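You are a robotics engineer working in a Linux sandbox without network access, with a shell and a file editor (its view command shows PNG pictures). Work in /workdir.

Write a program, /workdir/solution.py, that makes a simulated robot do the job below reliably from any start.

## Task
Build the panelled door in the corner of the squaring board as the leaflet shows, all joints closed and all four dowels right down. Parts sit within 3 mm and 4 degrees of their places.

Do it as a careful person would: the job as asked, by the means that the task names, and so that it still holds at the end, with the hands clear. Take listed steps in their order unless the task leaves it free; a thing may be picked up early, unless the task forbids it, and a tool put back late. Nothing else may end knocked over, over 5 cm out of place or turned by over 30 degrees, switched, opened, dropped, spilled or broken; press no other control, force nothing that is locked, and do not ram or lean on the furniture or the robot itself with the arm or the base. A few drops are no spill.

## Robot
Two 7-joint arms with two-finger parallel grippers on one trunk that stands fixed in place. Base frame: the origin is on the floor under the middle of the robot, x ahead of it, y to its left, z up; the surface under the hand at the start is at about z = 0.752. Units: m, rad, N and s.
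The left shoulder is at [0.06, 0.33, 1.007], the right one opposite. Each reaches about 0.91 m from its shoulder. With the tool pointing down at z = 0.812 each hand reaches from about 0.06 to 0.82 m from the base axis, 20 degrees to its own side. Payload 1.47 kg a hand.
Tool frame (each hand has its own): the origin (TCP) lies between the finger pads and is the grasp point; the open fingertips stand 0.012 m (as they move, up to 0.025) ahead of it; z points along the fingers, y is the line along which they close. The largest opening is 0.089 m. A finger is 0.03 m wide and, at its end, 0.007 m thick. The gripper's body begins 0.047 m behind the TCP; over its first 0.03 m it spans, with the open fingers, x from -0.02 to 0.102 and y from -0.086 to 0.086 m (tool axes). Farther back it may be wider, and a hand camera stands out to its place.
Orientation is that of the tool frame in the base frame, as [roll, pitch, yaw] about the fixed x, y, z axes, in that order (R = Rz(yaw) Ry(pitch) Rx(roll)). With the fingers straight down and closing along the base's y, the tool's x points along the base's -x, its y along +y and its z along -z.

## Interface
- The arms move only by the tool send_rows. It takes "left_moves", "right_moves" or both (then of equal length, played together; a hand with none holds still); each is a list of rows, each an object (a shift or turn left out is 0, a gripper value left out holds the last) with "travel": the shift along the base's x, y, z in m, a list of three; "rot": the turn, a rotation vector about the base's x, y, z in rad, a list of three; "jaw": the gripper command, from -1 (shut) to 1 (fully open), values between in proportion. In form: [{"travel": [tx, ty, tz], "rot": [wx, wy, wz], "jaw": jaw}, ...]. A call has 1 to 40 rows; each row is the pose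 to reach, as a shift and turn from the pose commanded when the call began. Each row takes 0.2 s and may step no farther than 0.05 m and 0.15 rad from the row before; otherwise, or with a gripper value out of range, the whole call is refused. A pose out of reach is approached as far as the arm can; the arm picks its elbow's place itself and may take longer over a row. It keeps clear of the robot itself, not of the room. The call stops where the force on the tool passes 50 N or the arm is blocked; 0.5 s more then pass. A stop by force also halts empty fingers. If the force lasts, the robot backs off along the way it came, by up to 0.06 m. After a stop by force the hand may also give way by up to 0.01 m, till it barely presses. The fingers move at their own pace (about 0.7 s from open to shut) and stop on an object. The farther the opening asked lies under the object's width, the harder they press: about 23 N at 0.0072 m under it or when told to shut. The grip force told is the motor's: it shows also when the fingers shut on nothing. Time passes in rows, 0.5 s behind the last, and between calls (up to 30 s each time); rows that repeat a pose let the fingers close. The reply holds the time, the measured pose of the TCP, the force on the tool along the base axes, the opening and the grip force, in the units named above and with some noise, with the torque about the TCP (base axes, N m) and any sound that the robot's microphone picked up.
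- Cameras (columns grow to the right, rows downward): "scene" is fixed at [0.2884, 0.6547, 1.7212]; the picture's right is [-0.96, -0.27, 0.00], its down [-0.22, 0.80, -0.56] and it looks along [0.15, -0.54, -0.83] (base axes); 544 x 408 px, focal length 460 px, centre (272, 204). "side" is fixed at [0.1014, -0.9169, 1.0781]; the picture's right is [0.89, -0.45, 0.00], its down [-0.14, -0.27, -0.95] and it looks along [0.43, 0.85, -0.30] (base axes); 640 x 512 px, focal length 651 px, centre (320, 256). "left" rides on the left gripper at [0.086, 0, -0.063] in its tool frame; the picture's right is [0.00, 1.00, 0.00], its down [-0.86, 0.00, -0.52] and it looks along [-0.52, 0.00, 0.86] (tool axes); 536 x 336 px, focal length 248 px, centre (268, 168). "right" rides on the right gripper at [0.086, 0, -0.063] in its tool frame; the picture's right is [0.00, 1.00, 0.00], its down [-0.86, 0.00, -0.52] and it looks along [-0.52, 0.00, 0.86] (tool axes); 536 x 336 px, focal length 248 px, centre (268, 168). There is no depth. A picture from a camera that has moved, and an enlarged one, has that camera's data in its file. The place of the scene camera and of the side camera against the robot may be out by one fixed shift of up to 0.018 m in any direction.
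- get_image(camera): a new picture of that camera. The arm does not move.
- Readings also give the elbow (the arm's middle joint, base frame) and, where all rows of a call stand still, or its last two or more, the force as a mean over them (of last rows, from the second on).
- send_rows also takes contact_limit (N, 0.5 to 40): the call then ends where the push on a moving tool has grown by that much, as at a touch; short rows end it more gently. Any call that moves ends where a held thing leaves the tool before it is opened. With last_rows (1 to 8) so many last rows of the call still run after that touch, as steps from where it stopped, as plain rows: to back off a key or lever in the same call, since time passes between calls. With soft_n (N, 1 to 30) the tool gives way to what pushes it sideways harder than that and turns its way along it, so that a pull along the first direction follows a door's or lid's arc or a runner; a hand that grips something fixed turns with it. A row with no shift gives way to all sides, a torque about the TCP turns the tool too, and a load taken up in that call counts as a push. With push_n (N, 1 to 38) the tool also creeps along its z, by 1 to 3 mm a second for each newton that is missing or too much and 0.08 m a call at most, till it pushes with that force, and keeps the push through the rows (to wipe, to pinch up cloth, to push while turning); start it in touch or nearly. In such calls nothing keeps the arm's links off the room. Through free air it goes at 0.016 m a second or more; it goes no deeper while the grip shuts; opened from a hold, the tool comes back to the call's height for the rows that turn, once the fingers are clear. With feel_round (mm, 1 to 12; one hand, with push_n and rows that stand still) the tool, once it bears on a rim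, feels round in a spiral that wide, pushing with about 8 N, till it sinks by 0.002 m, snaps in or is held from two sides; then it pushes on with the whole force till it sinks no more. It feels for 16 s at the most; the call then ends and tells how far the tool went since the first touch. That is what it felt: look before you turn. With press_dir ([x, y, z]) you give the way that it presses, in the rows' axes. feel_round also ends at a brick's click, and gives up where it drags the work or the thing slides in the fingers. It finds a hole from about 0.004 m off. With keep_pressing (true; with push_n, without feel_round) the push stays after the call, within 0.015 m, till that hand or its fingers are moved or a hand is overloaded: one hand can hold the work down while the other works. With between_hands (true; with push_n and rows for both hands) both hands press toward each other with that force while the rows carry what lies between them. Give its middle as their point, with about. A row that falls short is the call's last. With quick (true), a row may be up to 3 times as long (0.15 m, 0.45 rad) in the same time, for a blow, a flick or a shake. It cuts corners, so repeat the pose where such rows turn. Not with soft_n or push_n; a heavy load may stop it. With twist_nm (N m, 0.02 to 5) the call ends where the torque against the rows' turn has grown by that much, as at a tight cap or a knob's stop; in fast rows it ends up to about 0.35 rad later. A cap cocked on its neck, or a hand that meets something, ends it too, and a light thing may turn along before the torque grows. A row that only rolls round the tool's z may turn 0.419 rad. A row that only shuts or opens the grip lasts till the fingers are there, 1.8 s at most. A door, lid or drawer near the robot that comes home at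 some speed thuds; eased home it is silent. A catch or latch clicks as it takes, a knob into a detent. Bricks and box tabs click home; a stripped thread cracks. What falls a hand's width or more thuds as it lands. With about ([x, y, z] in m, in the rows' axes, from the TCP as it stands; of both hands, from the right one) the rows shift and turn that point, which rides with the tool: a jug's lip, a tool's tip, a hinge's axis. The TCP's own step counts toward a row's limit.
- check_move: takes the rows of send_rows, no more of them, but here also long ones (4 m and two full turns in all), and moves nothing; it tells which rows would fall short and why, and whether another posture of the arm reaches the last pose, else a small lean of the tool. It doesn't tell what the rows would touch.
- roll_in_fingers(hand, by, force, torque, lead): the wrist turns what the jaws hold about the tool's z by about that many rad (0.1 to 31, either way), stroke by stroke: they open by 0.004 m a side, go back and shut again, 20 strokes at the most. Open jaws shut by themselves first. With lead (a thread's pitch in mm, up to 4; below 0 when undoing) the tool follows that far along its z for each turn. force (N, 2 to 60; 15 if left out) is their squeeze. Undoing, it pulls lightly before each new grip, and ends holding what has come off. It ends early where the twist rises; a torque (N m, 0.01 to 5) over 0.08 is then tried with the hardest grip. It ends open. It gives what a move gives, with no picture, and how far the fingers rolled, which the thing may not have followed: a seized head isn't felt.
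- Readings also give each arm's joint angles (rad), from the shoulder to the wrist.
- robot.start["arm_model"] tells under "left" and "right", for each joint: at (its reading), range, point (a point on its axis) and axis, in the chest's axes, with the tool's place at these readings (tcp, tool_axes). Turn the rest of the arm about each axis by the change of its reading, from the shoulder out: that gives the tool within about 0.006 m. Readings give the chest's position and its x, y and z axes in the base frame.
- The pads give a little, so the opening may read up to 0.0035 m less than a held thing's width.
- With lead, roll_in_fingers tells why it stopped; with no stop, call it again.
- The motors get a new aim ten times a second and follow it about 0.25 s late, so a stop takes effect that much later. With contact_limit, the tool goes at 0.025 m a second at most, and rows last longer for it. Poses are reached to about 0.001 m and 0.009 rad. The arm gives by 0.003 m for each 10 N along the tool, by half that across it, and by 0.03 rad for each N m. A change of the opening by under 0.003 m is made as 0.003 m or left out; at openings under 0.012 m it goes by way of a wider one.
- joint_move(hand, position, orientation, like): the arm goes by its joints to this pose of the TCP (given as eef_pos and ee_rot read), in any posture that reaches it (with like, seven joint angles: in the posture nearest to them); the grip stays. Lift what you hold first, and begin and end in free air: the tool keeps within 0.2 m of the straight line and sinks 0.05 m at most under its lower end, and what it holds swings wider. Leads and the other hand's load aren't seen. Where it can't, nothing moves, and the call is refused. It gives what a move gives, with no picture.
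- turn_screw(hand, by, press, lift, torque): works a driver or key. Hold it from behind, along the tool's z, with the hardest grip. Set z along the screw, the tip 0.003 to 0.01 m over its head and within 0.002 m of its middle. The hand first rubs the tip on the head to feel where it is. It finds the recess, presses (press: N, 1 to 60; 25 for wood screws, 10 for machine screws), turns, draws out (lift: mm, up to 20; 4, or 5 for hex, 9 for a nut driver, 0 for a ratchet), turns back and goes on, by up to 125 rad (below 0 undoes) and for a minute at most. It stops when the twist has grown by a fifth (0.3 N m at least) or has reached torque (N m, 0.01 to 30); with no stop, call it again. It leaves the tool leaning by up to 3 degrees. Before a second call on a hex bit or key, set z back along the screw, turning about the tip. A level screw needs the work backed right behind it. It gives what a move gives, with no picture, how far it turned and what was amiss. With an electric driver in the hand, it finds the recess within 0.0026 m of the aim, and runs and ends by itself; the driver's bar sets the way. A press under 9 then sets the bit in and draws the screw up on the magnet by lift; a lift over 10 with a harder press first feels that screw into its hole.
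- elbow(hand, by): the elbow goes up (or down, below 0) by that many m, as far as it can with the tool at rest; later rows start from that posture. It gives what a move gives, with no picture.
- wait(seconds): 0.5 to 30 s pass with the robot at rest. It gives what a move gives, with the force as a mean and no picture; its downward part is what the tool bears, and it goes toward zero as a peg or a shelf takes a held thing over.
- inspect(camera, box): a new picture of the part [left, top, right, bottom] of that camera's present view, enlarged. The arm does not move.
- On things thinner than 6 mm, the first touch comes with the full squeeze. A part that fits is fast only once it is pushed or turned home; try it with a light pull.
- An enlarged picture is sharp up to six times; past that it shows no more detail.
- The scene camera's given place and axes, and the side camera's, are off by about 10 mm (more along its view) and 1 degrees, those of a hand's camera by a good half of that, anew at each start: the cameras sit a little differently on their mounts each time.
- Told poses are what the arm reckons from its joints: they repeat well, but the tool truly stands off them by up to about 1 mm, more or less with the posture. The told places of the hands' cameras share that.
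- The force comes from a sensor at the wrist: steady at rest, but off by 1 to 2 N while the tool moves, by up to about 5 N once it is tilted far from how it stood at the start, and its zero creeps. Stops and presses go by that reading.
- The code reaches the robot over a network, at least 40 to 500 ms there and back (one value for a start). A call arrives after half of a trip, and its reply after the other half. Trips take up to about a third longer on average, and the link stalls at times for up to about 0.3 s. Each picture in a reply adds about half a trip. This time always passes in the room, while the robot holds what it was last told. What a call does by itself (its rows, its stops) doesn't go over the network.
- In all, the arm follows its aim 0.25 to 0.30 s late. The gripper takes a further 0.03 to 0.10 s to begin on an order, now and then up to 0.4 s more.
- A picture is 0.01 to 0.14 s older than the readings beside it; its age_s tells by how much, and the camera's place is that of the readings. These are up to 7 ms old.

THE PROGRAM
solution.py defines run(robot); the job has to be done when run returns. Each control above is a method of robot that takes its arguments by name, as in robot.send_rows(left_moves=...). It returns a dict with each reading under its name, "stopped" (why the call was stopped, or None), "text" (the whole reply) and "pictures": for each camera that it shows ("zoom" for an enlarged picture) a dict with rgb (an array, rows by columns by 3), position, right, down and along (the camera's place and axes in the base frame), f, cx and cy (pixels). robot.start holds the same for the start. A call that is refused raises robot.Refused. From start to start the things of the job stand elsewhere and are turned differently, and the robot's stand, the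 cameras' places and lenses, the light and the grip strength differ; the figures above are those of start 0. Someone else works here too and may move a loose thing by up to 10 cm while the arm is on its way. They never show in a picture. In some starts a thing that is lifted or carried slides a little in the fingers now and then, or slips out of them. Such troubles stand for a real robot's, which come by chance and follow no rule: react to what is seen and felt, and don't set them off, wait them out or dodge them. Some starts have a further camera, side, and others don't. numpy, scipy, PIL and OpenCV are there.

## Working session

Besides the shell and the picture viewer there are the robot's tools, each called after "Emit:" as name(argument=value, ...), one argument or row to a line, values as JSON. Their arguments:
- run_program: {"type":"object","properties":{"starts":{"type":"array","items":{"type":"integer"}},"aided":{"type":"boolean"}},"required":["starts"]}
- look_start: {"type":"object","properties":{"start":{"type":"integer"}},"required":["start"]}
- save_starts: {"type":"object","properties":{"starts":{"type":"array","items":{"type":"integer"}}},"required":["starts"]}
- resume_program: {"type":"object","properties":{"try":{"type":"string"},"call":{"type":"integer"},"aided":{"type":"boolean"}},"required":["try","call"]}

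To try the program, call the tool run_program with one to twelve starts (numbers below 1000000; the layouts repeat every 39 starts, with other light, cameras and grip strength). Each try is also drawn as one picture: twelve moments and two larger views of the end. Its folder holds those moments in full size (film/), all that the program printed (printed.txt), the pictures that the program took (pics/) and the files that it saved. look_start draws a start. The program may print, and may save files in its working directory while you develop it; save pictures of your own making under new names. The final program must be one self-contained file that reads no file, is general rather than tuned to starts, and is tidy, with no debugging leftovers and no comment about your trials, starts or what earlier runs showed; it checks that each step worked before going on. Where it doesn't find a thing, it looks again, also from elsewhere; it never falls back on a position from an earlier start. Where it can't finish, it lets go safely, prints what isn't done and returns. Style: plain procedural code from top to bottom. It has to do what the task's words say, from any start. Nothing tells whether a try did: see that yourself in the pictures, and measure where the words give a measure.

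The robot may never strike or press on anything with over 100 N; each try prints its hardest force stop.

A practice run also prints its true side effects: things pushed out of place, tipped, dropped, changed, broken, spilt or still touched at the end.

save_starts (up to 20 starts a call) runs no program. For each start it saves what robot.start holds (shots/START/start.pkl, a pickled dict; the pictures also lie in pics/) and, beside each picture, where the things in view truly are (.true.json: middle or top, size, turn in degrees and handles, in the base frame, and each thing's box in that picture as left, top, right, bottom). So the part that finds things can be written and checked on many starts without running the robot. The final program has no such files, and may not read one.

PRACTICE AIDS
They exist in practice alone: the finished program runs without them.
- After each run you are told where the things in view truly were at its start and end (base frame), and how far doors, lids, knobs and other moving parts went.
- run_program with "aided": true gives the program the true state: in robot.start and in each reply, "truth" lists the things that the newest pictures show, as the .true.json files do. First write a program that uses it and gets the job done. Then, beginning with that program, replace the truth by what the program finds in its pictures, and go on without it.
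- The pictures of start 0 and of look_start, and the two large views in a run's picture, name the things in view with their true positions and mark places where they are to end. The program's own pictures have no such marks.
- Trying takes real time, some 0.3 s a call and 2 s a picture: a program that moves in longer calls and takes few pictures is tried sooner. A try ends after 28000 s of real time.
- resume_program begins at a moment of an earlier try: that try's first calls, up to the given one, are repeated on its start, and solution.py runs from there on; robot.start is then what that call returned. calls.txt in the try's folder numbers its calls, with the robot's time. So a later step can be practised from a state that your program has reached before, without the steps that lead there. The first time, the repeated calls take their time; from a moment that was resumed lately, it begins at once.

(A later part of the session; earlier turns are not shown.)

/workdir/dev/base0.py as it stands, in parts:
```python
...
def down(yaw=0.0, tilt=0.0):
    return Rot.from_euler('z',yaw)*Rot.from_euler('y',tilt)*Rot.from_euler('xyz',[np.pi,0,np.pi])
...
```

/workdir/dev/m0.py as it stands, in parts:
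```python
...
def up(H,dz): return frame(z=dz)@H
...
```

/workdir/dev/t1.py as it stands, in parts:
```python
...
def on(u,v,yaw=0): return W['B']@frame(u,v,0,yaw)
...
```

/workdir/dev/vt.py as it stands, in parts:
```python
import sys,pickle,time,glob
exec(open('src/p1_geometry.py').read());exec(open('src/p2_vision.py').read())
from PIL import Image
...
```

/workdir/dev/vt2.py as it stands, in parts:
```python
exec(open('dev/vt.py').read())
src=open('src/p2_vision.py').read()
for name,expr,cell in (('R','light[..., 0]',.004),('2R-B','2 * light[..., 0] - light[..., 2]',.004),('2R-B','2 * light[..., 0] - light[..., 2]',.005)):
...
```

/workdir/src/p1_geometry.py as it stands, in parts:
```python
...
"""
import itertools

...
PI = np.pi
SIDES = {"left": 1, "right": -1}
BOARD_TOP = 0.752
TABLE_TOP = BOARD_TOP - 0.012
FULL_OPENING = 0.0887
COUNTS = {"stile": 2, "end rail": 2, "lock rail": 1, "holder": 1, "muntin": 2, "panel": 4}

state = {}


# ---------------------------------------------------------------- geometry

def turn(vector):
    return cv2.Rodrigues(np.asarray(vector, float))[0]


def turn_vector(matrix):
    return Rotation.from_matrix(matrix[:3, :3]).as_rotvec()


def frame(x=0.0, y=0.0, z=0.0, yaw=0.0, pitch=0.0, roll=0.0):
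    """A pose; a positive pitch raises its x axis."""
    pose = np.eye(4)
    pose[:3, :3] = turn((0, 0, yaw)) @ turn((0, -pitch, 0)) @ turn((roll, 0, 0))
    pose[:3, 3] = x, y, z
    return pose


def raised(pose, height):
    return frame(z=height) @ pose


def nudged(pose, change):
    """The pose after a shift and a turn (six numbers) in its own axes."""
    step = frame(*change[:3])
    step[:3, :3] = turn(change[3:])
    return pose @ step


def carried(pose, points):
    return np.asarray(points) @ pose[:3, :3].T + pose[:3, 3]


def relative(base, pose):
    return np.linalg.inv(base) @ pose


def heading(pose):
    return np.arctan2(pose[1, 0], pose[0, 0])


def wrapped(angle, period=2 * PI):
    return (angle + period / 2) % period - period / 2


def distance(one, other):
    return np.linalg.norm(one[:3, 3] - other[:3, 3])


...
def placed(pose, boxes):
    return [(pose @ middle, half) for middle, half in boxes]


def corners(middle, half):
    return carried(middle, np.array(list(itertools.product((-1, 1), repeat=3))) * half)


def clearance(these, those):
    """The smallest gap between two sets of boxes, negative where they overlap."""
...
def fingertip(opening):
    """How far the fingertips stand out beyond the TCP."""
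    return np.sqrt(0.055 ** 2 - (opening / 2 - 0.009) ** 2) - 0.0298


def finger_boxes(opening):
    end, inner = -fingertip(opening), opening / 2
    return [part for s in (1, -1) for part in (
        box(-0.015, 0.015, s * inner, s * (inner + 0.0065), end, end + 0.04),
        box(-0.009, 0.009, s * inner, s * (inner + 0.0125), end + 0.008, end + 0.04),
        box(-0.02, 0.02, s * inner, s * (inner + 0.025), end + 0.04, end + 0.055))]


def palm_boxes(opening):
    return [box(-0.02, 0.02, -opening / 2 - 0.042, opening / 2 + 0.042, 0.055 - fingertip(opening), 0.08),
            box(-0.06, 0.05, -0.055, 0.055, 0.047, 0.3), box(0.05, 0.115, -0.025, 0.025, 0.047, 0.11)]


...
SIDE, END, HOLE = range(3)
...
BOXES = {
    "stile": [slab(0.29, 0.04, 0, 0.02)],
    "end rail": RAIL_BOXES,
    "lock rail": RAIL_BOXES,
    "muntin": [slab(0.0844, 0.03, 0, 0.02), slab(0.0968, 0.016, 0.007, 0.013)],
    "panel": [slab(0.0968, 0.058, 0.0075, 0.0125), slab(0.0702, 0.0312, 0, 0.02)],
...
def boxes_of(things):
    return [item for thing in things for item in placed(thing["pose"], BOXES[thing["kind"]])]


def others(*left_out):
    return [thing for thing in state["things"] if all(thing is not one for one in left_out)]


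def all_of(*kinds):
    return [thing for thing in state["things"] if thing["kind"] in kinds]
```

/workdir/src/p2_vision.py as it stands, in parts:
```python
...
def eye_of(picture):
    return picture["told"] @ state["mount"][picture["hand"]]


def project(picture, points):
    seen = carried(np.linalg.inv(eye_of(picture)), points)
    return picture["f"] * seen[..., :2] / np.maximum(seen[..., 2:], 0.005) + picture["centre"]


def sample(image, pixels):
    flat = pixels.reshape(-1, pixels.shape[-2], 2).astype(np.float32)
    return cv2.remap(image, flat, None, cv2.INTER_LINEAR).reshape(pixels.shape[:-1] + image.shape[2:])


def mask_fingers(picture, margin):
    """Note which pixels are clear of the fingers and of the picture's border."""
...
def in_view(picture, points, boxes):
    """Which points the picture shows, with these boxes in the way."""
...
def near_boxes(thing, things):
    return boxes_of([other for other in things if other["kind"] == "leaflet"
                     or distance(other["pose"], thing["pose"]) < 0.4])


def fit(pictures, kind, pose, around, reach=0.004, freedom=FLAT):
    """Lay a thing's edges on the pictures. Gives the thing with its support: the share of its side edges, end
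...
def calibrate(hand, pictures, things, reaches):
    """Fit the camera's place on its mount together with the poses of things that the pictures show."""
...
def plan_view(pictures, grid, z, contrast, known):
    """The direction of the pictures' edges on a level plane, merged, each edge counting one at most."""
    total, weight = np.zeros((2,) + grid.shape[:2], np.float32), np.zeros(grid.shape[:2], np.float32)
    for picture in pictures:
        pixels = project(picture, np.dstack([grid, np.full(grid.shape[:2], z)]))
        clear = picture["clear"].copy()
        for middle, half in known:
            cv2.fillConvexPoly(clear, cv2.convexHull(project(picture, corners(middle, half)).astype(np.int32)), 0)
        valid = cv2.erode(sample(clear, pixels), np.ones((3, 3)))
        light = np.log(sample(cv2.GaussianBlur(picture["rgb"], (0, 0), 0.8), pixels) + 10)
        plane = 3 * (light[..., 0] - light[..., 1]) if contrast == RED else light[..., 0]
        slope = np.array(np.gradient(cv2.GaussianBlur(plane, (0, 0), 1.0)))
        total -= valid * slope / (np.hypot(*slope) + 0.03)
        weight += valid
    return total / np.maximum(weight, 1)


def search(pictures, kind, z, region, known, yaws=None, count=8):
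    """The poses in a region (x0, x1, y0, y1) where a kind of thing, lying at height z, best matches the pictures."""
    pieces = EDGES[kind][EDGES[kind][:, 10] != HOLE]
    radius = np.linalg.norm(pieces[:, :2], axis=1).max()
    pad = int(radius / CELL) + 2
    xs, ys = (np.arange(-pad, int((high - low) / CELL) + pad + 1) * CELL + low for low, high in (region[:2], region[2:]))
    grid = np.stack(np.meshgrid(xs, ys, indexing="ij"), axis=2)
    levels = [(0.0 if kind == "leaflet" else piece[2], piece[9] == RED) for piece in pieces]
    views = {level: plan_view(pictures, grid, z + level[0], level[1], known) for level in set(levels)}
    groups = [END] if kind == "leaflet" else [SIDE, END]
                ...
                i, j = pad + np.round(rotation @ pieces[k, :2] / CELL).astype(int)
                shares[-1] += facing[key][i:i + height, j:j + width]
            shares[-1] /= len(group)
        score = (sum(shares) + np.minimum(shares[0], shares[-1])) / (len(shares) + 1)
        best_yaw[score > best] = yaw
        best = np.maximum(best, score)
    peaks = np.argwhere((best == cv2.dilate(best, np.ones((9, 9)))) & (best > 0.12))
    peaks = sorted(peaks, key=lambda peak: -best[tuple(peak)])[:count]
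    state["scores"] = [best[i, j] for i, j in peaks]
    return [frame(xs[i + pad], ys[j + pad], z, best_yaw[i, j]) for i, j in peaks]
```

```bash
cd /workdir && cut -c1-175 runs/008_start0/printed.txt | grep -v snap | head -60; head -c 1500 runs/008_start0/calls.txt; grep -h -o 'stop[^"]\{0,150\}' runs/0*/calls.txt | sort | uniq -c | sort -rn | head
```

```text
['stopped', 'text', 'time_s', 'left_eef_pos', 'left_ee_rot', 'left_force', 'left_moment', 'left_grip_width', 'left_finger_force', 'left_joint angles', 'left_elbow', 'right_eef
1 joint l uvz [ 145.5 -103.6  197.5] err [ 0.6 -0.7 -0.5] [ 0.001 -0.002 -0.002]  F [-0.5, -0.3, 0.1] w 0.0505 0.1 t 73.2 real 2.9
2 joint l uvz [ 316.1 -423.8  248.5] err [ 0.  -0.5  0.5] [-0.002 -0.005 -0.002]  F [-0.1, 0.2, -0.3] w 0.0505 0.0 t 75.0 real 2.6
3 joint r uvz [ 25.6 480.7  85.1] err [0.2 0.7 0. ] [-0.    -0.001 -0.   ]  F [-0.9, 1.2, 0.5] w 0.0887 0.0 t 76.9 real 2.1
4 send_ r uvz [ 25.5 481.3  40.4] err [0.3 0.1 0.3] [ 0.001  0.001 -0.   ]  F [-0.4, 0.6, 0.5] w 0.0539 0.0 t 78.0 real 1.3
5 send_ r uvz [ 25.5 481.6  15.2] err [ 0.3 -0.2  0.1] [ 0.001  0.001 -0.   ]  F [-0.5, 0.6, 0.2] w 0.0539 0.0 t 79.7 real 1.7
6 send_ r uvz [ 25.3 481.7  15.5] err [ 0.5 -0.3  0.4] [ 0.001  0.001 -0.   ]  F [-0.1, 0.5, 0.3] w 0.04 19.8 t 80.7 real 1.9
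7 send_ r uvz [ 25.8 481.1  85.3] err [0.  0.3 0.2] [ 0.001  0.001 -0.   ]  F [-0.7, 0.9, -0.8] w 0.04 19.6 t 82.0 real 2.2
8 joint r uvz [137.7 144.9  87.1] err [0.3 0.1 0. ] [ 0.006  0.002 -0.   ]  F [-0.3, 0.3, -0.6] w 0.04 19.7 t 85.2 real 6.0
9 send_ r uvz [137.7 144.8  34.8] err [ 0.3  0.2 -0.3] [ 0.005  0.002 -0.   ]  F [-0.6, 0.7, -0.4] w 0.04 19.1 t 86.2 real 2.4
10 send_ r uvz [138.1 144.8  27.1] err [-0.1  0.2  2. ] [ 0.005  0.002 -0.   ] stopped in row 1 F [-0.6, 0.4, 0.5] w 0.04 20.1 t 87.5 real 2.3
12 send_ r uvz [ 99.6 145.5  27.2] err [-6.6 -0.5  0.1] [ 0.004  0.009 -0.   ] stopped in row 2 F [-0.5, 0.3, 0.4] w 0.04 19.7 t 90.3 real 4.8
13 send_ r uvz [ 99.6 145.3  27.3] err [ 0.  -0.3  0.2] [-0.002 -0.002 -0.   ]  F [-0.6, 0.5, 0.2] w 0.0505 0.0 t 91.4 real 1.7
14 send_ r uvz [100.2 145.4  86.4] err [-0.6 -0.4 -0.7] [-0.004 -0.002 -0.   ]  F [-1.3, 0.2, -0.5] w 0.0505 0.2 t 92.4 real 1.1
[86.62782691 -0.3293067  63.82610094]
17 joint r uvz [159.9 144.6 130. ] err [0.1 0.4 0. ] [-0.002 -0.005  0.002]  F [-0.6, 0.6, 0.1] w 0.0505 0.2 t 94.7 real 1.1
19 send_ r uvz [145.   99.7  78.9] err [0.  0.3 0.4] [-0.002 -0.004 -0.002]  F [-0.7, 0.1, 0.3] w 0.0 14.0 t 96.1 real 1.4
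20 send_ r uvz [145.   99.6  29. ] err [0.  0.4 0.5] [-0.002 -0.004 -0.002]  F [-0.6, 0.5, 0.2] w 0.0 13.9 t 97.2 real 1.4
21 send_ r uvz [145.2 127.7  28.8] err [-0.2  0.3  0.3] [-0.001 -0.004 -0.002]  F [-1.7, 1.8, -0.1] w 0.0 14.4 t 98.9 real 2.6
22 send_ r uvz [160.4 145.  130.5] err [-0.4 -0.   0.5] [ 0.001 -0.002  0.   ]  F [-0.9, -0.1, 0.3] w 0.0 14.0 t 100.8 real 2.3
24 send_ r uvz [145.6 189.8  78.3] err [-0.6  0.2 -0.2] [-0.002  0.     0.   ]  F [-0.5, 0.2, 0.1] w 0.0 13.7 t 102.3 real 1.6
25 send_ r uvz [145.5 189.9  36.5] err [-0.5  0.1  8. ] [ 0.001 -0.     0.   ] stopped in row 2 F [-0.8, -0.1, 1.8] w 0.0 0.0 t 103.5 real 1.9
26 send_ r uvz [145.9 190.4  36.6] err [ -0.9 -28.4   8.1] [ 0.001 -0.     0.   ] stopped in row 1 F [-0.6, 0.7, 0.8] w 0.0 0.2 t 104.5 real 1.6
27 send_ r uvz [160.1 144.9 129.5] err [-0.1  0.1 -0.5] [-0.002 -0.002 -0.   ]  F [-0.7, 0.6, -0.1] w 0.0 0.1 t 106.3 real 2.2
29 send_ r uvz [145.3 219.6  77.5] err [-0.3  0.4 -1. ] [-0.001  0.002  0.   ]  F [-0.6, 0.3, 0.0] w 0.0 0.1 t 108.0 real 1.5
30 send_ r uvz [144.8 219.7  28.8] err [0.2 0.3 0.3] [-0.001  0.     0.   ]  F [-0.6, 0.3, 0.0] w 0.0 0.0 t 109.0 real 1.4
31 send_ r uvz [145.  254.8  28. ] err [ 0.   0.2 -0.5] [-0.001  0.     0.   ]  F [-1.0, 1.5, 0.4] w 0.0 0.2 t 111.0 real 2.5
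32 send_ r uvz [159.4 145.  129.2] err [ 0.6 -0.  -0.8] [-0.002  0.     0.   ]  F [-0.6, 0.2, 0.0] w 0.0 0.1 t 113.3 real 2.4
1 3.1 s joint_move
2 6.6 s joint_move
3 9.0 s joint_move
4 10.8 s send_rows
5 12.5 s send_rows
6 13.5 s send_rows
7 14.8 s send_rows
8 17.1 s joint_move
9 18.3 s send_rows
10 19.8 s send_rows
11 21.1 s send_rows
12 22.2 s send_rows
13 23.4 s send_rows
14 26.0 s joint_move
15 26.1 s get_image
16 27.7 s send_rows
17 30.4 s send_rows
18 32.0 s send_rows
19 32.1 s get_image
20 34.6 s joint_move
21 35.6 s send_rows
22 37.2 s send_rows
23 38.5 s send_rows
24 39.7 s send_rows
25 41.8 s joint_move
26 42.9 s send_rows
27 44.4 s send_rows
28 45.6 s send_rows
29 46.5 s send_rows
30 46.5 s get_image
31 49.2 s send_rows
32 50.2 s send_rows
33 51.5 s send_rows
34 51.6 s get_image
35 54.0 s joint_move
36 55.0 s send_rows
37 56.7 s send_rows
38 58.1 s send_rows
39 59.3 s send_rows
40 62.2 s joint_move
41 63.3 s send_rows
42 64.9 s send_rows
43 65.0 s get_image
44 67.6 s send_rows
45 68.7 s send_rows
46 70.1 s send_rows
47 70.2 s get_image
48 73.2 s joint_move
49 75.0 s joint_move
50 76.9 s joint_move
51 78.0 s send_rows
52 79.7 s send_rows
53 80.7 s send_rows
54 82.0 s send_rows
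55 85.2 s joint_move
56 86.2 s send_rows
57 87.5 s send_rows
58 87.6 s get_image
59 90.3 s send_rows
60 91.4 s send_rows
61 92.4 s send_rows
62 92.5 s get_image
63 93.6 s wait
64 94.7 s joint_move
65 94.8 s get_image
66 96.1 s send_rows
67 97.2 s send_rows
68 98.9 s send_rows
69 100.8 s send_rows
70 100.8 s get_image
71 102.3 s send_rows
72 103.5 s send_rows
73 104.5 s send_rows
74 106.3 s send_rows
75 106.5 s get_im
```

```bash
cd /workdir && python - <<'E'
s=open('src/p2_vision.py').read()
s=s.replace('''        for middle, half in known:
            cv2.fillConvexPoly(clear, cv2.convexHull(project(picture, corners(middle, half)).astype(np.int32)), 0)
''','''        for middle, half in known:
            above = np.maximum(corners(middle, half), (-np.inf, -np.inf, z))
            cv2.fillConvexPoly(clear, cv2.convexHull(project(picture, above).astype(np.int32)), 0)
''')
s=s.replace("else light[..., 0]\n","else 2 * light[..., 0] - light[..., 2]\n")
s=s.replace('''    state["scores"] = [best[i, j] for i, j in peaks]
    return [frame(xs[i + pad], ys[j + pad], z, best_yaw[i, j]) for i, j in peaks]
''','''    return [(best[i, j], frame(xs[i + pad], ys[j + pad], z, best_yaw[i, j])) for i, j in peaks]
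''')
s=s.replace('"""The poses in a region (x0, x1, y0, y1) where a kind of thing, lying at height z, best matches the pictures."""','"""Scores and poses where a kind of thing at height z best matches the pictures, within (x0, x1, y0, y1)."""')
open('src/p2_vision.py','w').write(s)
s=open('src/p1_geometry.py').read()
s=s.replace('''state = {}
''','''state = {}


class Unfinished(Exception):
    """The job cannot go on."""
''')
s+='''

def obstacles(things, floor):
    """The boxes of these things that stand higher than the floor."""
    return [item for item in boxes_of(things) if corners(*item)[:, 2].max() > floor + 0.002]


def on_board(u, v, yaw=0.0):
    return all_of("board")[0]["pose"] @ frame(u, v, 0, yaw)


def board_place(pose):
    return relative(on_board(0, 0), pose)[:2, 3]


def grounded(pose):
    """The pose laid level on the board or the table."""
    u, v = board_place(pose)
    return frame(*pose[:2, 3], BOARD_TOP if -0.02 < u < 0.301 and -0.02 < v < 0.3 else TABLE_TOP, heading(pose))
'''
open('src/p1_geometry.py','w').write(s)
E
cat > src/p3_motion.py <<'E'


# ---------------------------------------------------------------- moving

TOOL = np.diag([1.0, -1.0, -1.0, 1.0])
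CAMERA_AT, CAMERA_AXIS = np.array([0.086, 0, 0.063]), np.array([-0.517, 0, -0.856])


def command(name, **arguments):
    state["reply"] = getattr(state["robot"], name)(**arguments)


def here(hand):
    pose = frame(*state["reply"][hand + "_eef_pos"])
    pose[:3, :3] = Rotation.from_euler("xyz", state["reply"][hand + "_ee_rot"]).as_matrix()
    return state["offset"][hand] @ pose @ TOOL


def reachable(hand, pose, longest=0.632):
    x, y, z = carried(np.linalg.inv(pose), state["shoulder"][hand])
    return 0.18 < np.hypot(np.hypot(x, y) - 0.076, z - 0.2468) < longest and abs(np.arctan2(-y, -x)) < 2.75


def room(pose, opening, boxes, load=()):
    """The gap that a hand, with the boxes of what it holds, leaves to other boxes."""
    return min(clearance(placed(pose, finger_boxes(opening) + list(load)), boxes),
               clearance(placed(pose, palm_boxes(opening)), boxes) - 0.004)


def move(hand, *path, opening=None, limit=None, step=0.04):
    """Move straight from pose to pose, or work the fingers only. False where the move was stopped."""
    if opening is not None:
        state["opening"][hand] = opening
    jaw = float(np.clip(2 * state["opening"][hand] / FULL_OPENING - 1, -1, 1))
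    poses, start = [], state["aim"][hand]
    for goal in path or [start]:
        shift, spin = (goal - start)[:3, 3], turn_vector(relative(start, goal))
        count = int(np.ceil(max(1, np.linalg.norm(shift) / step, np.linalg.norm(spin) / 0.14)))
        poses += [frame(*shift * share) @ nudged(start, [0, 0, 0, *spin * share])
                  for share in np.arange(1, count + 1) / count]
        start = goal
    while poses:
        aim, batch, poses = state["aim"][hand], poses[:40], poses[40:]
        rows = [{"travel": (pose - aim)[:3, 3].tolist(), "rot": turn_vector(pose @ np.linalg.inv(aim)).tolist(),
                 "jaw": jaw} for pose in batch]
        command("send_rows", **{hand + "_moves": rows}, **({"contact_limit": limit} if limit else {}))
        if state["reply"]["stopped"]:
            state["aim"][hand] = here(hand)
            return False
        state["aim"][hand] = batch[-1]
    return True


def polar(hand, pose):
    """Radius and azimuth about the shoulder, height, turn against the azimuth, and tilt."""
    x, y = pose[:2, 3] - state["shoulder"][hand][:2]
    azimuth, yaw = np.arctan2(y, x), heading(pose)
    return np.array([np.hypot(x, y), azimuth, pose[2, 3], wrapped(yaw - azimuth), *turn_vector(frame(yaw=-yaw) @ pose)])


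def swing(hand, start, goal, inward):
    """Poses along an arc about the shoulder, drawn inward at its middle."""
    first, change = polar(hand, start), polar(hand, goal) - polar(hand, start)
    length = np.linalg.norm([abs(change[0]) + 2 * inward, change[1] * (first[0] + change[0] / 2), change[2]])
    spin = np.linalg.norm([change[1] + change[3], *change[4:]])
    path = []
    for share in np.linspace(0, 1, 2 + int(max(length / 0.033, spin / 0.125))):
        radius, azimuth, z, twist, *tilt = first + share * change
        x, y = state["shoulder"][hand][:2] + (radius - inward * np.sin(PI * share)) * turn((0, 0, azimuth))[:2, 0]
        path.append(nudged(frame(x, y, z, azimuth + twist), [0, 0, 0, *tilt]))
    return path


def travel(hand, goal, opening=None, held=None, load=()):
    """Swing to a pose by the lowest way that is clear. False where the move was stopped."""
    boxes, best = boxes_of(others(held)), None
    widest = max(state["opening"][hand], opening or 0)
    for lift, inward in itertools.product((0, 0.012, 0.025, 0.04, 0.06, 0.1), (0, 0.05, 0.12)):
        path = swing(hand, raised(state["aim"][hand], lift), raised(goal, lift), inward)
        faults = sum(not reachable(hand, pose, 0.645) for pose in path)
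        faults += sum(np.clip(0.015 - room(pose, widest, boxes, load), 0, 1) * 1000 for pose in path)
        if best is None or faults < best[0]:
            best = faults, path[0 if lift else 1:] + [goal] * bool(lift)
        if not faults:
            break
    return move(hand, *best[1], opening=opening)


def park(hand):
    x, y, z = state["shoulder"][hand]
    travel(hand, frame(x + 0.27, y + SIDES[hand] * 0.19, z), FULL_OPENING)


def use(hand):
    """Make way for this hand."""
    if state["active"] != hand:
        park(state["active"])
        state["active"] = hand


def hands():
    return sorted(SIDES, key=lambda hand: hand != state["active"])


def look(hand):
    """Let the arm settle and take a picture with its camera."""
    command("wait", seconds=0.5)
    state["aim"][hand] = here(hand)
    shot = state["robot"].get_image(camera=hand)["pictures"][hand]
    told = frame(*shot["position"])
    told[:3, :3] = Rotation.from_matrix(np.transpose([shot["right"], shot["down"], shot["along"]])).as_matrix()
    picture = {"hand": hand, "hand pose": here(hand), "opening": state["reply"][hand + "_grip_width"],
               "told": told, "f": shot["f"], "centre": np.array([shot["cx"], shot["cy"]]) - 0.5,
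               "rgb": np.asarray(shot["rgb"], np.float32)}
    mask_fingers(picture, 0.002)
    return picture


def viewpoint(hand, point, offset):
    """A pose from which the camera sees a point: at that offset from it, or as near to that as the arm gets."""
    boxes, toward = boxes_of(state["things"]), (state["shoulder"][hand] - point) * (1, 1, 0)
    sense = 1 if np.linalg.norm(toward) > 0.45 else -1
    for inward in np.arange(0, 0.6, 0.03):
        eye = point + offset + sense * inward * toward / np.linalg.norm(toward)
        options = []
        for yaw, pitch in itertools.product(np.arange(-12, 12) * PI / 12, (0, 0.15, 0.3, 0.45, 0.55, 0.75)):
            pose = frame(*eye, yaw, pitch) @ frame(*-CAMERA_AT)
            miss = np.arccos(np.clip(pose[:3, :3] @ CAMERA_AXIS @ (point - eye) / np.linalg.norm(point - eye), -1, 1))
            if miss < 0.25 + inward and reachable(hand, pose):
                options.append((miss + 0.05 * abs(yaw), pose))
        for _, pose in sorted(options, key=lambda option: option[0]):
            if room(pose, FULL_OPENING, boxes) > 0.04:
                return pose
    raise Unfinished("a place cannot be looked at")


def look_at(hand, point, offset):
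    use(hand)
    travel(hand, viewpoint(hand, np.array(point), np.array(offset)), FULL_OPENING)
    return look(hand)
E
sed -i 's|    return picture\["told"\] @ state\["mount"\]\[picture\["hand"\]\]|    return state["offset"][picture["hand"]] @ picture["told"] @ state["mount"][picture["hand"]]|' src/p2_vision.py
cat > src/p4_finding.py <<'E'


# ---------------------------------------------------------------- finding things

TABLE = (0.22, 1.0, -0.78, 0.78)
DOWEL_SPOTS = [frame(x, y, 0.006) for x in (-0.022, 0.022) for y in (-0.022, 0.022)]


def trust(thing):
    """How well the pictures bear a fitted thing out, from 0 to 1."""
    side, end, holes = thing["support"]
    ends = np.fmax(end, holes) if np.isfinite(end) or np.isfinite(holes) else 0
    return min(np.nan_to_num(side), ends, 3 * thing["seen"], 1 if np.isnan(holes) else holes + 0.4)


def identify(pictures, kind, pose, around):
    """Fit a part, telling by the holes which way a stile lies and which kind a rail is."""
    thing = fit(pictures, kind, pose, around, 0.005)
    if kind == "stile":
        turned = fit(pictures, kind, thing["pose"] @ frame(yaw=PI), around, 0.002)
        return max(thing, turned, key=lambda one: np.nan_to_num(one["support"][HOLE]))
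    if kind.endswith("rail"):
        drilled = fit(pictures, "end rail", thing["pose"], around, 0.002)
        return drilled if drilled["support"][HOLE] > 0.45 else fit(pictures, "lock rail", thing["pose"], around, 0.002)
    return thing


def detect(pictures, kind, z, region, around):
    """The parts of a kind that the pictures show beside the things around, the surest first."""
    found = []
    for score, pose in search(pictures, kind, z, region, obstacles(around, z)):
        thing = identify(pictures, kind, pose, around)
        thing["merit"] = score * trust(thing)
        if thing["kind"] == kind and trust(thing) > 0.55 and abs(grounded(thing["pose"])[2, 3] - z) < 0.001:
            found.append(thing)
    kept = []
    for thing in sorted(found, key=lambda one: -one["merit"]):
        if clearance(boxes_of([thing]), obstacles(around + kept, z)) > -0.003:
            kept.append(thing)
    return kept


def find_board(hand, pictures):
    """Find the board with one hand's camera, and from it how that camera sits on its mount."""
    for picture in pictures:
        mask_fingers(picture, 0.008)
    for _, pose in search(pictures, "board", BOARD_TOP, (0.45, 0.95, -0.3, 0.4), [], (PI - 0.4, PI + 0.4), 3):
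        board = fit(pictures, "board", pose, [], 0.008)
        middle = carried(board["pose"], (0.14, 0.14, 0))
        views = pictures + [look_at(hand, middle, offset) for offset in ((0, -0.155, 0.26), (0.13, 0, 0.23), (0, 0.155, 0.26))]
        for picture in views:
            mask_fingers(picture, 0.008)
        calibrate(hand, views, [board], (0.014, 0.014, 0.01, 0.007, 0.005, 0.003, 0.002, 0.002))
        for picture in views:
            mask_fingers(picture, 0.002)
        board = fit(views, "board", board["pose"], [], 0.002)
        if trust(board) > 0.6:
            return board
        state["mount"][hand] = np.eye(4)
    raise Unfinished("the squaring board was not found")


def sweep_table(hand, shift=0.0):
    """Pictures of one hand's half of the table."""
    spots = ((0.48, 0.5), (0.72, 0.38), (0.45, 0.22), (0.66, 0.02))
    return [look_at(hand, (x - shift, SIDES[hand] * (y + shift), TABLE_TOP), (0.03, shift, 0.39)) for x, y in spots]


def survey():
    """Find the board, the leaflet and all the parts."""
    pictures = []
    for hand in hands():
        views = sweep_table(hand)
        board = find_board(hand, views)
        if all_of("board"):
            state["offset"][hand] = on_board(0, 0) @ np.linalg.inv(board["pose"])
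            state["aim"][hand] = here(hand)
        else:
            state["things"].append(board)
        pictures += views
    stands = [fit(pictures, "leaflet", pose, others(), 0.006)
              for _, pose in search(pictures, "leaflet", TABLE_TOP, TABLE, boxes_of(others()), (-0.6, 0.6), 4)]
    fixed = others() + [stand for stand in sorted(stands, key=lambda one: -one["seen"])[:1] if stand["support"][END] > 0.5]
    for shift in (0.06, -0.06, None):
        state["things"] = list(fixed)
        for kind, count in COUNTS.items():
            state["things"] += detect(pictures, kind, TABLE_TOP, TABLE, others())[:count]
        missing = [kind for kind, count in COUNTS.items() if sum(one["merit"] > 0.3 for one in all_of(kind)) < count]
        if not missing or shift is None:
            break
        pictures += [picture for hand in hands() for picture in sweep_table(hand, shift)]
    for kind, count in COUNTS.items():
        if len(all_of(kind)) < count:
            raise Unfinished(f"a {kind} was not found")
    state["things"] += [{"kind": "dowel", "pose": all_of("holder")[0]["pose"] @ spot, "spot": spot} for spot in DOWEL_SPOTS]


def confirm(pictures, thing, reach=0.005):
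    """Update a thing's pose if the pictures show it about where it was."""
    found = fit(pictures, thing["kind"], thing["pose"], others(thing), reach)
    if trust(found) > 0.55:
        thing.update(found)
    return trust(found) > 0.55


def find_again(hand, thing):
    """Look for a part round its last place, from several sides."""
    x, y, z = thing["pose"][:3, 3]
    pictures = []
    for offset in ((0.04, 0, 0.3), (0, 0.14, 0.3), (0, -0.14, 0.3), (-0.08, 0, 0.38)):
        pictures.append(look_at(hand, (x, y, z), offset))
        if confirm(pictures[-1:], thing):
            return
        span = 0.12 + 0.04 * len(pictures)
        found = [one for level in (TABLE_TOP, BOARD_TOP) for one in
                 detect(pictures, thing["kind"], level, (x - span, x + span, y - span, y + span), others(thing))]
        if found:
            thing.update(max(found, key=lambda one: one["merit"]), groove=False)
            return
    raise Unfinished(f"a {thing['kind']} is lost")


def groove_depth(picture, rail, side):
    """How much darker one flank of a rail is at half height than above and below; nan where it is not seen well."""
    x, z = np.meshgrid(np.linspace(-0.05, 0.05, 21), np.linspace(0.001, 0.019, 19))
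    points = carried(rail["pose"], np.dstack([x, np.full_like(x, side * 0.02), z]))
    pixels = project(picture, points)
    shown = in_view(picture, points[4] + side * 0.001 * rail["pose"][:3, 1], near_boxes(rail, others()))
    if shown.sum() < 8 or np.linalg.norm(pixels[0, 10] - pixels[-1, 10]) < 7:
        return np.nan
    profile = np.log(sample(picture["rgb"], pixels)[:, shown, 0].mean(axis=1) + 10)
    return max(min(profile[:i].max(), profile[i:].max()) - profile[i] for i in range(6, 13))


def find_groove(hand, rail):
    """Look at the flanks of an end rail and turn its frame so that the groove lies toward -y."""
    depths = {}
    for side, away in ((1, 0.13), (-1, 0.13), (1, 0.09), (-1, 0.09)):
        middle = carried(rail["pose"], (0, 0, 0.01))
        picture = look_at(hand, middle, rail["pose"][:3, :3] @ (0, side * away, 0.17))
        if not confirm([picture], rail):
            find_again(hand, rail)
            return
        depth = groove_depth(picture, rail, side)
        if np.isfinite(depth):
            depths[side] = depth
        if len(depths) == 2:
            break
    if depths:
        if depths.get(1, 0.1) > depths.get(-1, 0.1):
            rail["pose"] = rail["pose"] @ frame(yaw=PI)
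        rail["groove"] = True
E
cat > src/p5_handling.py <<'E'


# ---------------------------------------------------------------- handling parts

WIDTHS = {"stile": 0.04, "end rail": 0.04, "lock rail": 0.04, "muntin": 0.03, "panel": 0.058, "dowel": 0.01}
HOVER = 0.1


@functools.cache
def grips(kind):
    """Ways to grip a part, the plainest first: cost, the hand's pose in the part's frame as it takes the part and
    once the part has lined up with the pads, and the opening to come with."""
    width, options = WIDTHS[kind], []
    to_tcp = frame(z=fingertip(width))
    if kind == "dowel":
        for yaw, pitch, margin in itertools.product(np.arange(8) * PI / 4, (0, 0.17, 0.35, 0.52), (0.014, 0.008)):
            grip = frame(0, 0, 0.032, yaw, pitch) @ to_tcp
            options.append((2.5 * pitch + (margin < 0.01), grip, grip, width + margin))
        return sorted(options, key=lambda option: option[0])
    shifts = {"stile": 0.03, "muntin": 0.01, "panel": 0.01}.get(kind, 0.02) * np.arange(-2, 3)
    flank = 0.0126 if kind == "panel" else 0.02
    for shift, yaw, pitch, roll, (height, cost), margin in itertools.product(
            shifts, (0, PI), 0.174 * np.arange(-3, 4), 0.065 * np.arange(-4, 5),
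            ((0.003, 0), (0.008, 0.6), (0.014, 2)), (0.014, 0.008)):
        margin += 0.017 * abs(roll)
        height += 0.015 * abs(np.sin(pitch)) + (width + margin) / 2 * abs(roll)
        if height + width / 2 * abs(roll) < flank - 0.0045 + 0.009 * abs(np.sin(pitch)):
            cost += abs(shift) / shifts[-1] + 2.5 * abs(pitch) + 15 * abs(roll) + (margin < 0.0139)
            options.append((cost, frame(shift, 0, height, yaw, pitch, roll) @ to_tcp,
                            frame(shift, 0, height, yaw, pitch) @ to_tcp, width + margin))
    return sorted(options, key=lambda option: option[0])


def plan(thing, goals, start=None):
    """The best hand and grip to take a part to one of the goals; None where there is none."""
    start = thing["pose"] if start is None else start
    before, after = (obstacles(others(thing), pose[2, 3]) for pose in (start, goals[0]))
    best = {"cost": np.inf}
    for cost, grip, held, opening in grips(thing["kind"]):
        if cost >= best["cost"]:
            break
        for hand in hands():
            if not reachable(hand, start @ grip):
                continue
            ends = [goal for goal in goals if reachable(hand, goal @ held)]
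            first_gap = room(start @ grip, opening, before) if ends else 0
            for goal in ends if first_gap > 0.001 else []:
                total = cost + 0.7 * (hand != state["active"]) + 500 * max(0, 0.006 - first_gap)
                total += 0.1 * (polar(hand, start @ grip)[3] ** 2 + polar(hand, goal @ held)[3] ** 2)
                gap = room(goal @ held, WIDTHS[thing["kind"]] + 0.01, after) if total < best["cost"] else 0
                total += 500 * max(0, 0.004 - gap)
                if gap > 0.001 and total < best["cost"]:
                    best = {"cost": total, "thing": thing, "hand": hand, "grip": grip, "held": held,
                            "opening": opening, "goal": goal}
    return best if "hand" in best else None


def holding(way):
    return abs(state["reply"][way["hand"] + "_grip_width"] - WIDTHS[way["thing"]["kind"]] + 0.001) < 0.004


def held_pose(way):
    return here(way["hand"]) @ np.linalg.inv(way["held"])


def close_on(way):
    """Go down from the hover and grip. Where that fails, go back up."""
    hand, pose = way["hand"], way["thing"]["pose"] @ way["grip"]
    if move(hand, pose @ frame(z=0.035), opening=way["opening"]) and move(hand, pose, limit=5):
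        move(hand, opening=WIDTHS[way["thing"]["kind"]] - 0.009)
        if holding(way):
            state["way"] = way
            return True
        move(hand, opening=max(way["opening"], state["reply"][hand + "_grip_width"] + 0.008))
    move(hand, pose @ frame(z=HOVER))
    return False


def take(way):
    """Look at a part from above and grip it. Where that fails, find out where it lies now."""
    hand, thing = way["hand"], way["thing"]
    planned = thing["pose"]
    use(hand)
    travel(hand, planned @ way["grip"] @ frame(z=HOVER), FULL_OPENING)
    if confirm([look(hand)], thing) or thing.pop("still", False):
        if distance(planned, thing["pose"]) > 0.005:
            return False
        if close_on(way):
            return True
    find_again(hand, thing)
    thing["still"] = distance(planned, thing["pose"]) < 0.004
    return False


def let_go(way):
    hand = way["hand"]
    state["way"] = None
    move(hand, opening=WIDTHS[way["thing"]["kind"]] + 0.01)
    move(hand, state["aim"][hand] @ frame(z=0.05))


def release(way):
    """Let go of a part and see where it lies."""
    hand, thing = way["hand"], way["thing"]
    thing["pose"] = grounded(held_pose(way))
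    let_go(way)
    move(hand, state["aim"][hand] @ frame(z=HOVER - 0.05), opening=FULL_OPENING)
    if not confirm([look(hand)], thing, 0.008):
        find_again(hand, thing)


def carry(way):
    """Lift the part in the hand and lay it down at its goal."""
    hand, thing, goal = way["hand"], way["thing"], way["goal"] @ way["held"]
    load = placed(np.linalg.inv(way["held"]), BOXES[thing["kind"]])
    if move(hand, raised(state["aim"][hand], 0.025)) and holding(way):
        travel(hand, raised(goal, 0.02), held=thing, load=load)
    if holding(way):
        aim = state["aim"][hand]
        move(hand, raised(aim, grounded(held_pose(way))[2, 3] - held_pose(way)[2, 3] - 0.003), limit=3)
    release(way)


def both_ways(kind, pose):
    return [pose] if kind in ("stile", "end rail") else [pose, pose @ frame(yaw=PI)]


def lies_at(thing, pose, shift, angle):
    return any(distance(thing["pose"], one) < shift and abs(heading(relative(one, thing["pose"]))) < angle
               for one in both_ways(thing["kind"], pose))


def plan_by_stopover(thing, goals):
    """A way to a free place on the board from which the part can be taken on to one of the goals."""
    boxes = obstacles(others(thing), BOARD_TOP)
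    for u, v, yaw in itertools.product((0.2, 0.245, 0.15), (0.145, 0.1, 0.19), np.arange(4) * PI / 2):
        stop = on_board(u, v, yaw)
        if clearance(placed(stop, BOXES[thing["kind"]]), boxes) > 0.012 and plan(thing, goals, stop):
            way = plan(thing, [stop])
            if way:
                return way
    return None


def nearer_hand(pose):
    return min(hands(), key=lambda hand: np.linalg.norm(pose[:3, 3] - state["shoulder"][hand]))


def choose(kind, pose):
    """The loose part of a kind that is easiest to take to a pose."""
    loose = [thing for thing in all_of(kind) if "slot" not in thing]
    ways = [plan(thing, [pose, pose @ frame(yaw=PI)]) or {"cost": 50} for thing in loose]
    return min(zip(loose, ways), key=lambda pair: pair[1]["cost"] + 5 * distance(pair[0]["pose"], pose))[0]


def fetch(thing, pose, shift=0.012, angle=0.15):
    """See to it that a part lies on the board, that near to a pose."""
    goals = both_ways(thing["kind"], pose)
    for _ in range(12):
        if thing["kind"] == "end rail" and not thing.get("groove"):
            find_groove(nearer_hand(thing["pose"]), thing)
        elif lies_at(thing, pose, shift, angle):
            return
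        else:
            way = plan(thing, goals) or plan_by_stopover(thing, goals)
            if way is None:
                raise Unfinished(f"a {thing['kind']} cannot be gripped where it lies")
            if take(way):
                carry(way)
    raise Unfinished(f"a {thing['kind']} could not be brought to the board")


def grab(thing, entry, end):
    """Bring a part to its entry on the board and grip it there, to slide it on to the end pose."""
    for _ in range(5):
        fetch(thing, entry)
        way = plan(thing, [min(both_ways(thing["kind"], end), key=lambda one: abs(heading(relative(one, thing["pose"]))))])
        if way and take(way):
            return way
    raise Unfinished(f"a {thing['kind']} could not be gripped on the board")


def lead(way, u, v, limit=8):
    """Slide the part in the hand to a place on the board. False where something stopped it."""
    yaw = heading(relative(on_board(0, 0), way["goal"]))
    return move(way["hand"], on_board(u, v, yaw) @ way["held"], limit=limit, step=0.004)


def push(face, run_up, opening, beyond=0.003, height=0.003):
    """Push a face along the x axis of its final pose, with the edges of both fingers. Gives how far short it stays."""
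    for pitch, hand in itertools.product((0, 0.08, 0.16, 0.25), hands()):
        grip = frame(z=height + 0.03 * np.sin(pitch), pitch=pitch) @ frame(-0.0147, 0, fingertip(opening))
        start, end = face @ frame(-run_up) @ grip, face @ frame(beyond) @ grip
        if reachable(hand, start) and reachable(hand, end):
            break
    use(hand)
    travel(hand, raised(start, 0.04), opening)
    if not move(hand, start, limit=4):
        move(hand, raised(start, 0.04))
        return run_up
    move(hand, end, limit=8, step=0.004)
    short = -relative(face, here(hand) @ np.linalg.inv(grip))[0, 3]
    back = face @ frame(-short - 0.005) @ grip
    move(hand, back, raised(back, 0.05))
    return short


def push_in(thing, slot, half_depth, opening, beyond):
    """Push a part from behind until it lies at its slot. Gives how far short it stays."""
    u, v = board_place(slot)
    rear = max(board_place(frame(*corner))[0] for item in boxes_of([thing]) for corner in corners(*item))
    across = board_place(thing["pose"])[1]
    short = push(on_board(u + half_depth, across, PI), rear - u - half_depth + 0.008, opening, beyond)
    thing["pose"] = on_board(u + max(short, 0), across, heading(relative(on_board(0, 0), slot)))
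    return short


def inspect(thing):
    """Look at a part on the board from above."""
    hand = state["active"]
    if not confirm([look_at(hand, thing["pose"][:3, 3], (0.04, 0, 0.22))], thing):
        find_again(hand, thing)
E
cat > src/p6_job.py <<'E'


# ---------------------------------------------------------------- the job

BAYS = (0.0825, 0.2075)
HOLES = [(u, v) for u in (0.025, 0.177) for v in (0.02, 0.27)]


def set_first_stile():
    slot, entry = on_board(0.02, 0.145, PI / 2), on_board(0.22, 0.156, PI / 2)
    stile = choose("stile", entry)
    for _ in range(4):
        if not lies_at(stile, slot, 0.025, 0.1):
            fetch(stile, entry, 0.006, 0.06)
        if push_in(stile, slot, 0.02, 0.07, 0.003) < 0.004:
            u, v = board_place(stile["pose"])
            short = push(on_board(0.022, 0.29, -PI / 2), v - 0.145 + 0.008, 0.01, height=0.01)
            stile["pose"] = on_board(u, 0.145 + max(short, 0), PI / 2)
            push_in(stile, slot, 0.02, 0.07, 0.003)
        inspect(stile)
        if lies_at(stile, slot, 0.0025, 0.02):
            stile["slot"] = slot
            return
    raise Unfinished("the first stile does not sit in the corner")


def set_rail(kind, v, yaw):
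    slot, entry = on_board(0.101, v, yaw), on_board(0.15, np.clip(v, 0.045, 0.26), yaw)
    rail = choose(kind, entry)
    for _ in range(3):
        way, lane = grab(rail, entry, slot), v
        if v < 0.03:
            lead(way, 0.14, v + 0.008)
            lead(way, 0.14, v - 0.003, 4)
            lane = board_place(held_pose(way))[1]
        for offset in (0.0003, 0.002, -0.0015, 0.004):
            lead(way, 0.136, lane + offset)
            lead(way, 0.098, lane + offset)
            if board_place(held_pose(way))[0] < 0.104 or not holding(way):
                break
        else:
            lead(way, 0.15, lane + offset)
        release(way)
        if lies_at(rail, slot, 0.004, 0.05):
            rail["slot"] = slot
            return
    raise Unfinished(f"a {kind} does not go into the stile")


def enter_bay(way, v):
    """Slide a panel or muntin in between the rails. A muntin first eases their tenons apart with its own."""
    lead(way, 0.226, v)
    if way["thing"]["kind"] == "panel":
        return lead(way, 0.165, v)
    if not (lead(way, 0.205, v + 0.001) and lead(way, 0.181, v + 0.001)):
        return False
    for offset in (-0.0015, 0.0055, 0.0018):
        lead(way, 0.181, v + offset, 4)
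    return lead(way, 0.165, v + 0.0018) and lead(way, 0.14, v + 0.0008)


def set_in_bay(kind, u, v):
    slot, entry = on_board(u, v, PI / 2), on_board(0.235, v, PI / 2)
    thing = choose(kind, entry)
    for _ in range(4):
        if board_place(thing["pose"])[0] > 0.172 or abs(board_place(thing["pose"])[1] - v) > 0.005:
            way = grab(thing, entry, on_board(0.165 if kind == "panel" else 0.14, v, PI / 2))
            for offset in (0.0005, 0.0025, -0.0012, 0.0045):
                if enter_bay(way, v + offset) or not holding(way):
                    break
                lead(way, 0.23, v + offset)
            release(way)
        if board_place(thing["pose"])[0] < 0.172 and abs(board_place(thing["pose"])[1] - v) < 0.005:
            push_in(thing, slot, WIDTHS[kind] / 2, 0.05, 0.0)
            inspect(thing)
        if lies_at(thing, slot, 0.005, 0.06) and board_place(thing["pose"])[0] < u + 0.002:
            thing["slot"] = slot
            return
    raise Unfinished(f"a {kind} does not go in between the rails")


def square_up():
    """Push the frame against the left fence."""
    return push(on_board(0.101, 0.29, -PI / 2), 0.012, 0.07, 0.004, 0.01)


def set_second_stile():
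    slot, entry = on_board(0.182, 0.145, -PI / 2), on_board(0.24, 0.145, -PI / 2)
    stile = choose("stile", entry)
    fetch(stile, entry)
    for offset in (0.0005, 0.002, -0.001, 0.0035, -0.0025):
        square_up()
        way = grab(stile, entry if board_place(stile["pose"])[0] > 0.225 else stile["pose"], on_board(0.214, 0.145, -PI / 2))
        lead(way, 0.22, 0.145 + offset)
        lead(way, 0.214, 0.145 + offset)
        release(way)
        if push_in(stile, slot, 0.02, 0.07, 0.003) < 0.004:
            square_up()
            push_in(stile, slot, 0.02, 0.07, 0.003)
        inspect(stile)
        if lies_at(stile, slot, 0.003, 0.02):
            stile["slot"] = slot
            return
    raise Unfinished("the second stile does not go onto the tenons")


def any_turn(pose):
    return [pose @ frame(yaw=yaw) for yaw in np.arange(12) * PI / 6]


def take_dowel(way):
    """Look at a dowel's holder or hole and grip the dowel."""
    hand, dowel, holder = way["hand"], way["thing"], all_of("holder")[0]
    use(hand)
    planned = dowel["pose"]
    travel(hand, planned @ way["grip"] @ frame(z=HOVER), FULL_OPENING)
    picture = look(hand)
    if "spot" in dowel:
        if not confirm([picture], holder):
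            find_again(hand, holder)
        for one in all_of("dowel"):
            if "spot" in one:
                one["pose"] = holder["pose"] @ one["spot"]
    return distance(planned, dowel["pose"]) < 0.005 and close_on(way)


def drop_in(way):
    """Carry the dowel in the hand to its hole and let it down."""
    hand, dowel = way["hand"], way["thing"]
    dowel.pop("spot", None)
    load = placed(np.linalg.inv(way["held"]), BOXES["dowel"])
    move(hand, raised(state["aim"][hand], 0.035))
    travel(hand, raised(way["goal"] @ way["held"], 0.04), held=dowel, load=load)
    look(hand)
    for x, y in ((0, 0), (2.5, 0), (-2.5, 0), (0, 2.5), (0, -2.5), (5, 0), (-5, 0)):
        goal = way["goal"] @ way["held"] @ frame(x / 1000, y / 1000)
        move(hand, raised(goal, 0.027))
        move(hand, raised(goal, -0.002), limit=5, step=0.004)
        if held_pose(way)[2, 3] < BOARD_TOP + 0.008:
            break
    dowel["pose"] = way["goal"]
    let_go(way)


def press_down(way):
    """Press on a dowel with the shut fingers. Gives how far it stands above its place."""
    hand = way["hand"]
    top = raised(way["goal"] @ way["held"], 0.018) @ frame(z=fingertip(0) - fingertip(0.01))
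    move(hand, raised(top, 0.025), opening=0.002)
    move(hand, raised(top, -0.004), limit=6, step=0.004)
    proud = here(hand)[2, 3] - top[2, 3]
    move(hand, raised(top, 0.04))
    return proud


def set_dowels():
    holder = all_of("holder")[0]
    holes = sorted((on_board(u, v) for u, v in HOLES), key=lambda pose: -distance(pose, holder["pose"]))
    for number, hole_pose in enumerate(holes):
        dowel = choose("dowel", hole_pose)
        for _ in range(8):
            way = plan(dowel, any_turn(hole_pose))
            for stop in holes[:number:-1]:
                if way is None and plan(dowel, any_turn(hole_pose), stop):
                    way = plan(dowel, any_turn(stop))
            if way is None:
                raise Unfinished("a dowel cannot be taken to its hole")
            if take_dowel(way):
                drop_in(way)
                if distance(way["goal"], hole_pose) < 0.001 and abs(press_down(way)) < 0.003:
                    dowel["slot"] = hole_pose
                    break
        else:
            raise Unfinished("a dowel does not go down")


STEPS = [
    ("finding the parts", survey, ()),
    ("the first stile", set_first_stile, ()),
    ("the left rail", set_rail, ("end rail", 0.02, PI)),
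    ("the right rail", set_rail, ("end rail", 0.27, 0.0)),
    ("the lock rail", set_rail, ("lock rail", 0.145, 0.0)),
    *((f"the {side} {name}", set_in_bay, (name.split()[-1], u, v))
      for name, u in (("far panel", 0.063), ("muntin", 0.101), ("near panel", 0.139))
      for side, v in zip(("left", "right"), BAYS)),
    ("the second stile", set_second_stile, ()),
    ("the dowels", set_dowels, ()),
]


def begin(robot):
    state.update(robot=robot, reply=robot.start, things=[], way=None, active="right",
                 mount={hand: np.eye(4) for hand in SIDES}, offset={hand: np.eye(4) for hand in SIDES},
                 opening={hand: FULL_OPENING for hand in SIDES})
    state["aim"] = {hand: here(hand) for hand in SIDES}
    state["shoulder"] = {hand: np.add(robot.start["chest position"], robot.start["arm_model"][hand]["point"][0])
                         for hand in SIDES}


def clear_away():
    """Set down whatever is held and take the hands away."""
    hand, way = state["active"], state["way"]
    if way:
        move(hand, raised(state["aim"][hand], min(0, TABLE_TOP - held_pose(way)[2, 3])), limit=3)
        let_go(way)
    park(hand)


def run(robot):
    begin(robot)
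    done = 0
    try:
        park("left")
        for _, step, arguments in STEPS:
            step(*arguments)
            done += 1
    except (Unfinished, robot.Refused) as trouble:
        print(f"Stopped: {trouble}. Not done: {', '.join(name for name, _, _ in STEPS[done:])}.")
    clear_away()
E
sed -i 's/^import itertools$/import functools\nimport itertools/' src/p1_geometry.py
python - <<'E'
import pickle
s=pickle.load(open('/workdir/shots/3/start.pkl','rb'));print([k for k in s if k not in('text','pictures','arm_model')], s.get('chest position'))
import glob,numpy as np
for f in sorted(glob.glob('/workdir/shots/*/start.pkl')):
    s=pickle.load(open(f,'rb'));print(f.split('/')[-2],s['chest position'],np.round(s['left_eef_pos'],2),s['left_joint angles'][-1],np.round(s['right_eef_pos'],2),s['right_joint angles'][-1])
E
```

```text
['stopped', 'time_s', 'left_eef_pos', 'left_ee_rot', 'left_force', 'left_moment', 'left_grip_width', 'left_finger_force', 'left_joint angles', 'left_elbow', 'right_eef_pos', 'right_ee_rot', 'right_force', 'right_moment', 'right_grip_width', 'right_finger_force', 'right_joint angles', 'right_elbow', 'chest position', 'chest axes'] [0.0001, -0.0002, 1.0067]
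0 [0.0001, -0.0, 1.0071] [0.34 0.62 1.  ] 2.349 [ 0.45 -0.12  1.03] -2.621
1 [-0.0001, -0.0, 1.007] [0.49 0.2  1.  ] -2.449 [ 0.44 -0.13  1.01] -2.592
10 [-0.0002, -0.0001, 1.007] [0.44 0.13 1.03] -2.632 [ 0.4  -0.23  1.09] -2.424
11 [0.0001, -0.0, 1.007] [0.44 0.25 1.08] -2.669 [ 0.36 -0.14  1.08] -2.429
12 [0.0001, 0.0001, 1.0068] [0.45 0.1  1.04] -2.616 [ 0.39 -0.25  1.09] -2.428
13 [0.0001, -0.0, 1.0071] [0.32 0.64 1.08] 2.243 [ 0.38 -0.1   1.09] -2.459
14 [0.0001, -0.0001, 1.007] [0.34 0.62 1.03] 2.304 [ 0.48 -0.21  0.99] -2.683
15 [-0.0001, 0.0, 1.007] [0.44 0.14 1.04] -2.646 [ 0.41 -0.22  1.08] -2.431
16 [-0.0003, 0.0, 1.0071] [0.39 0.25 1.09] -2.705 [ 0.45 -0.09  1.01] -2.608
17 [0.0, 0.0001, 1.0067] [0.48 0.64 1.02] 2.452 [ 0.42 -0.19  1.07] -2.429
18 [0.0001, -0.0002, 1.0069] [0.49 0.41 0.98] 2.658 [ 0.38 -0.07  1.09] -2.464
19 [0.0001, 0.0001, 1.0069] [0.41 0.21 1.06] -2.712 [ 0.44 -0.15  1.07] -2.447
2 [-0.0001, -0.0001, 1.007] [0.48 0.23 0.99] -2.529 [ 0.36 -0.15  1.08] -2.435
3 [0.0001, -0.0002, 1.0067] [0.45 0.67 1.03] 2.391 [ 0.42 -0.2   1.08] -2.433
4 [-0.0001, -0.0, 1.0069] [0.42 0.33 1.01] -2.599 [ 0.38 -0.1   1.08] -2.459
5 [-0.0, 0.0, 1.0071] [0.58 0.27 0.99] -2.639 [ 0.45 -0.1   1.01] -2.611
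6 [-0.0, 0.0001, 1.007] [0.45 0.1  1.04] -2.62 [ 0.44 -0.26  1.09] -2.461
7 [0.0001, 0.0001, 1.007] [0.45 0.34 1.01] 2.813 [ 0.39 -0.06  1.05] -2.454
8 [-0.0001, -0.0, 1.0071] [0.43 0.18 1.05] -2.681 [ 0.43 -0.17  1.08] -2.44
9 [0.0, 0.0002, 1.007] [0.38 0.27 1.06] -2.344 [ 0.45 -0.1   1.01] -2.608
```

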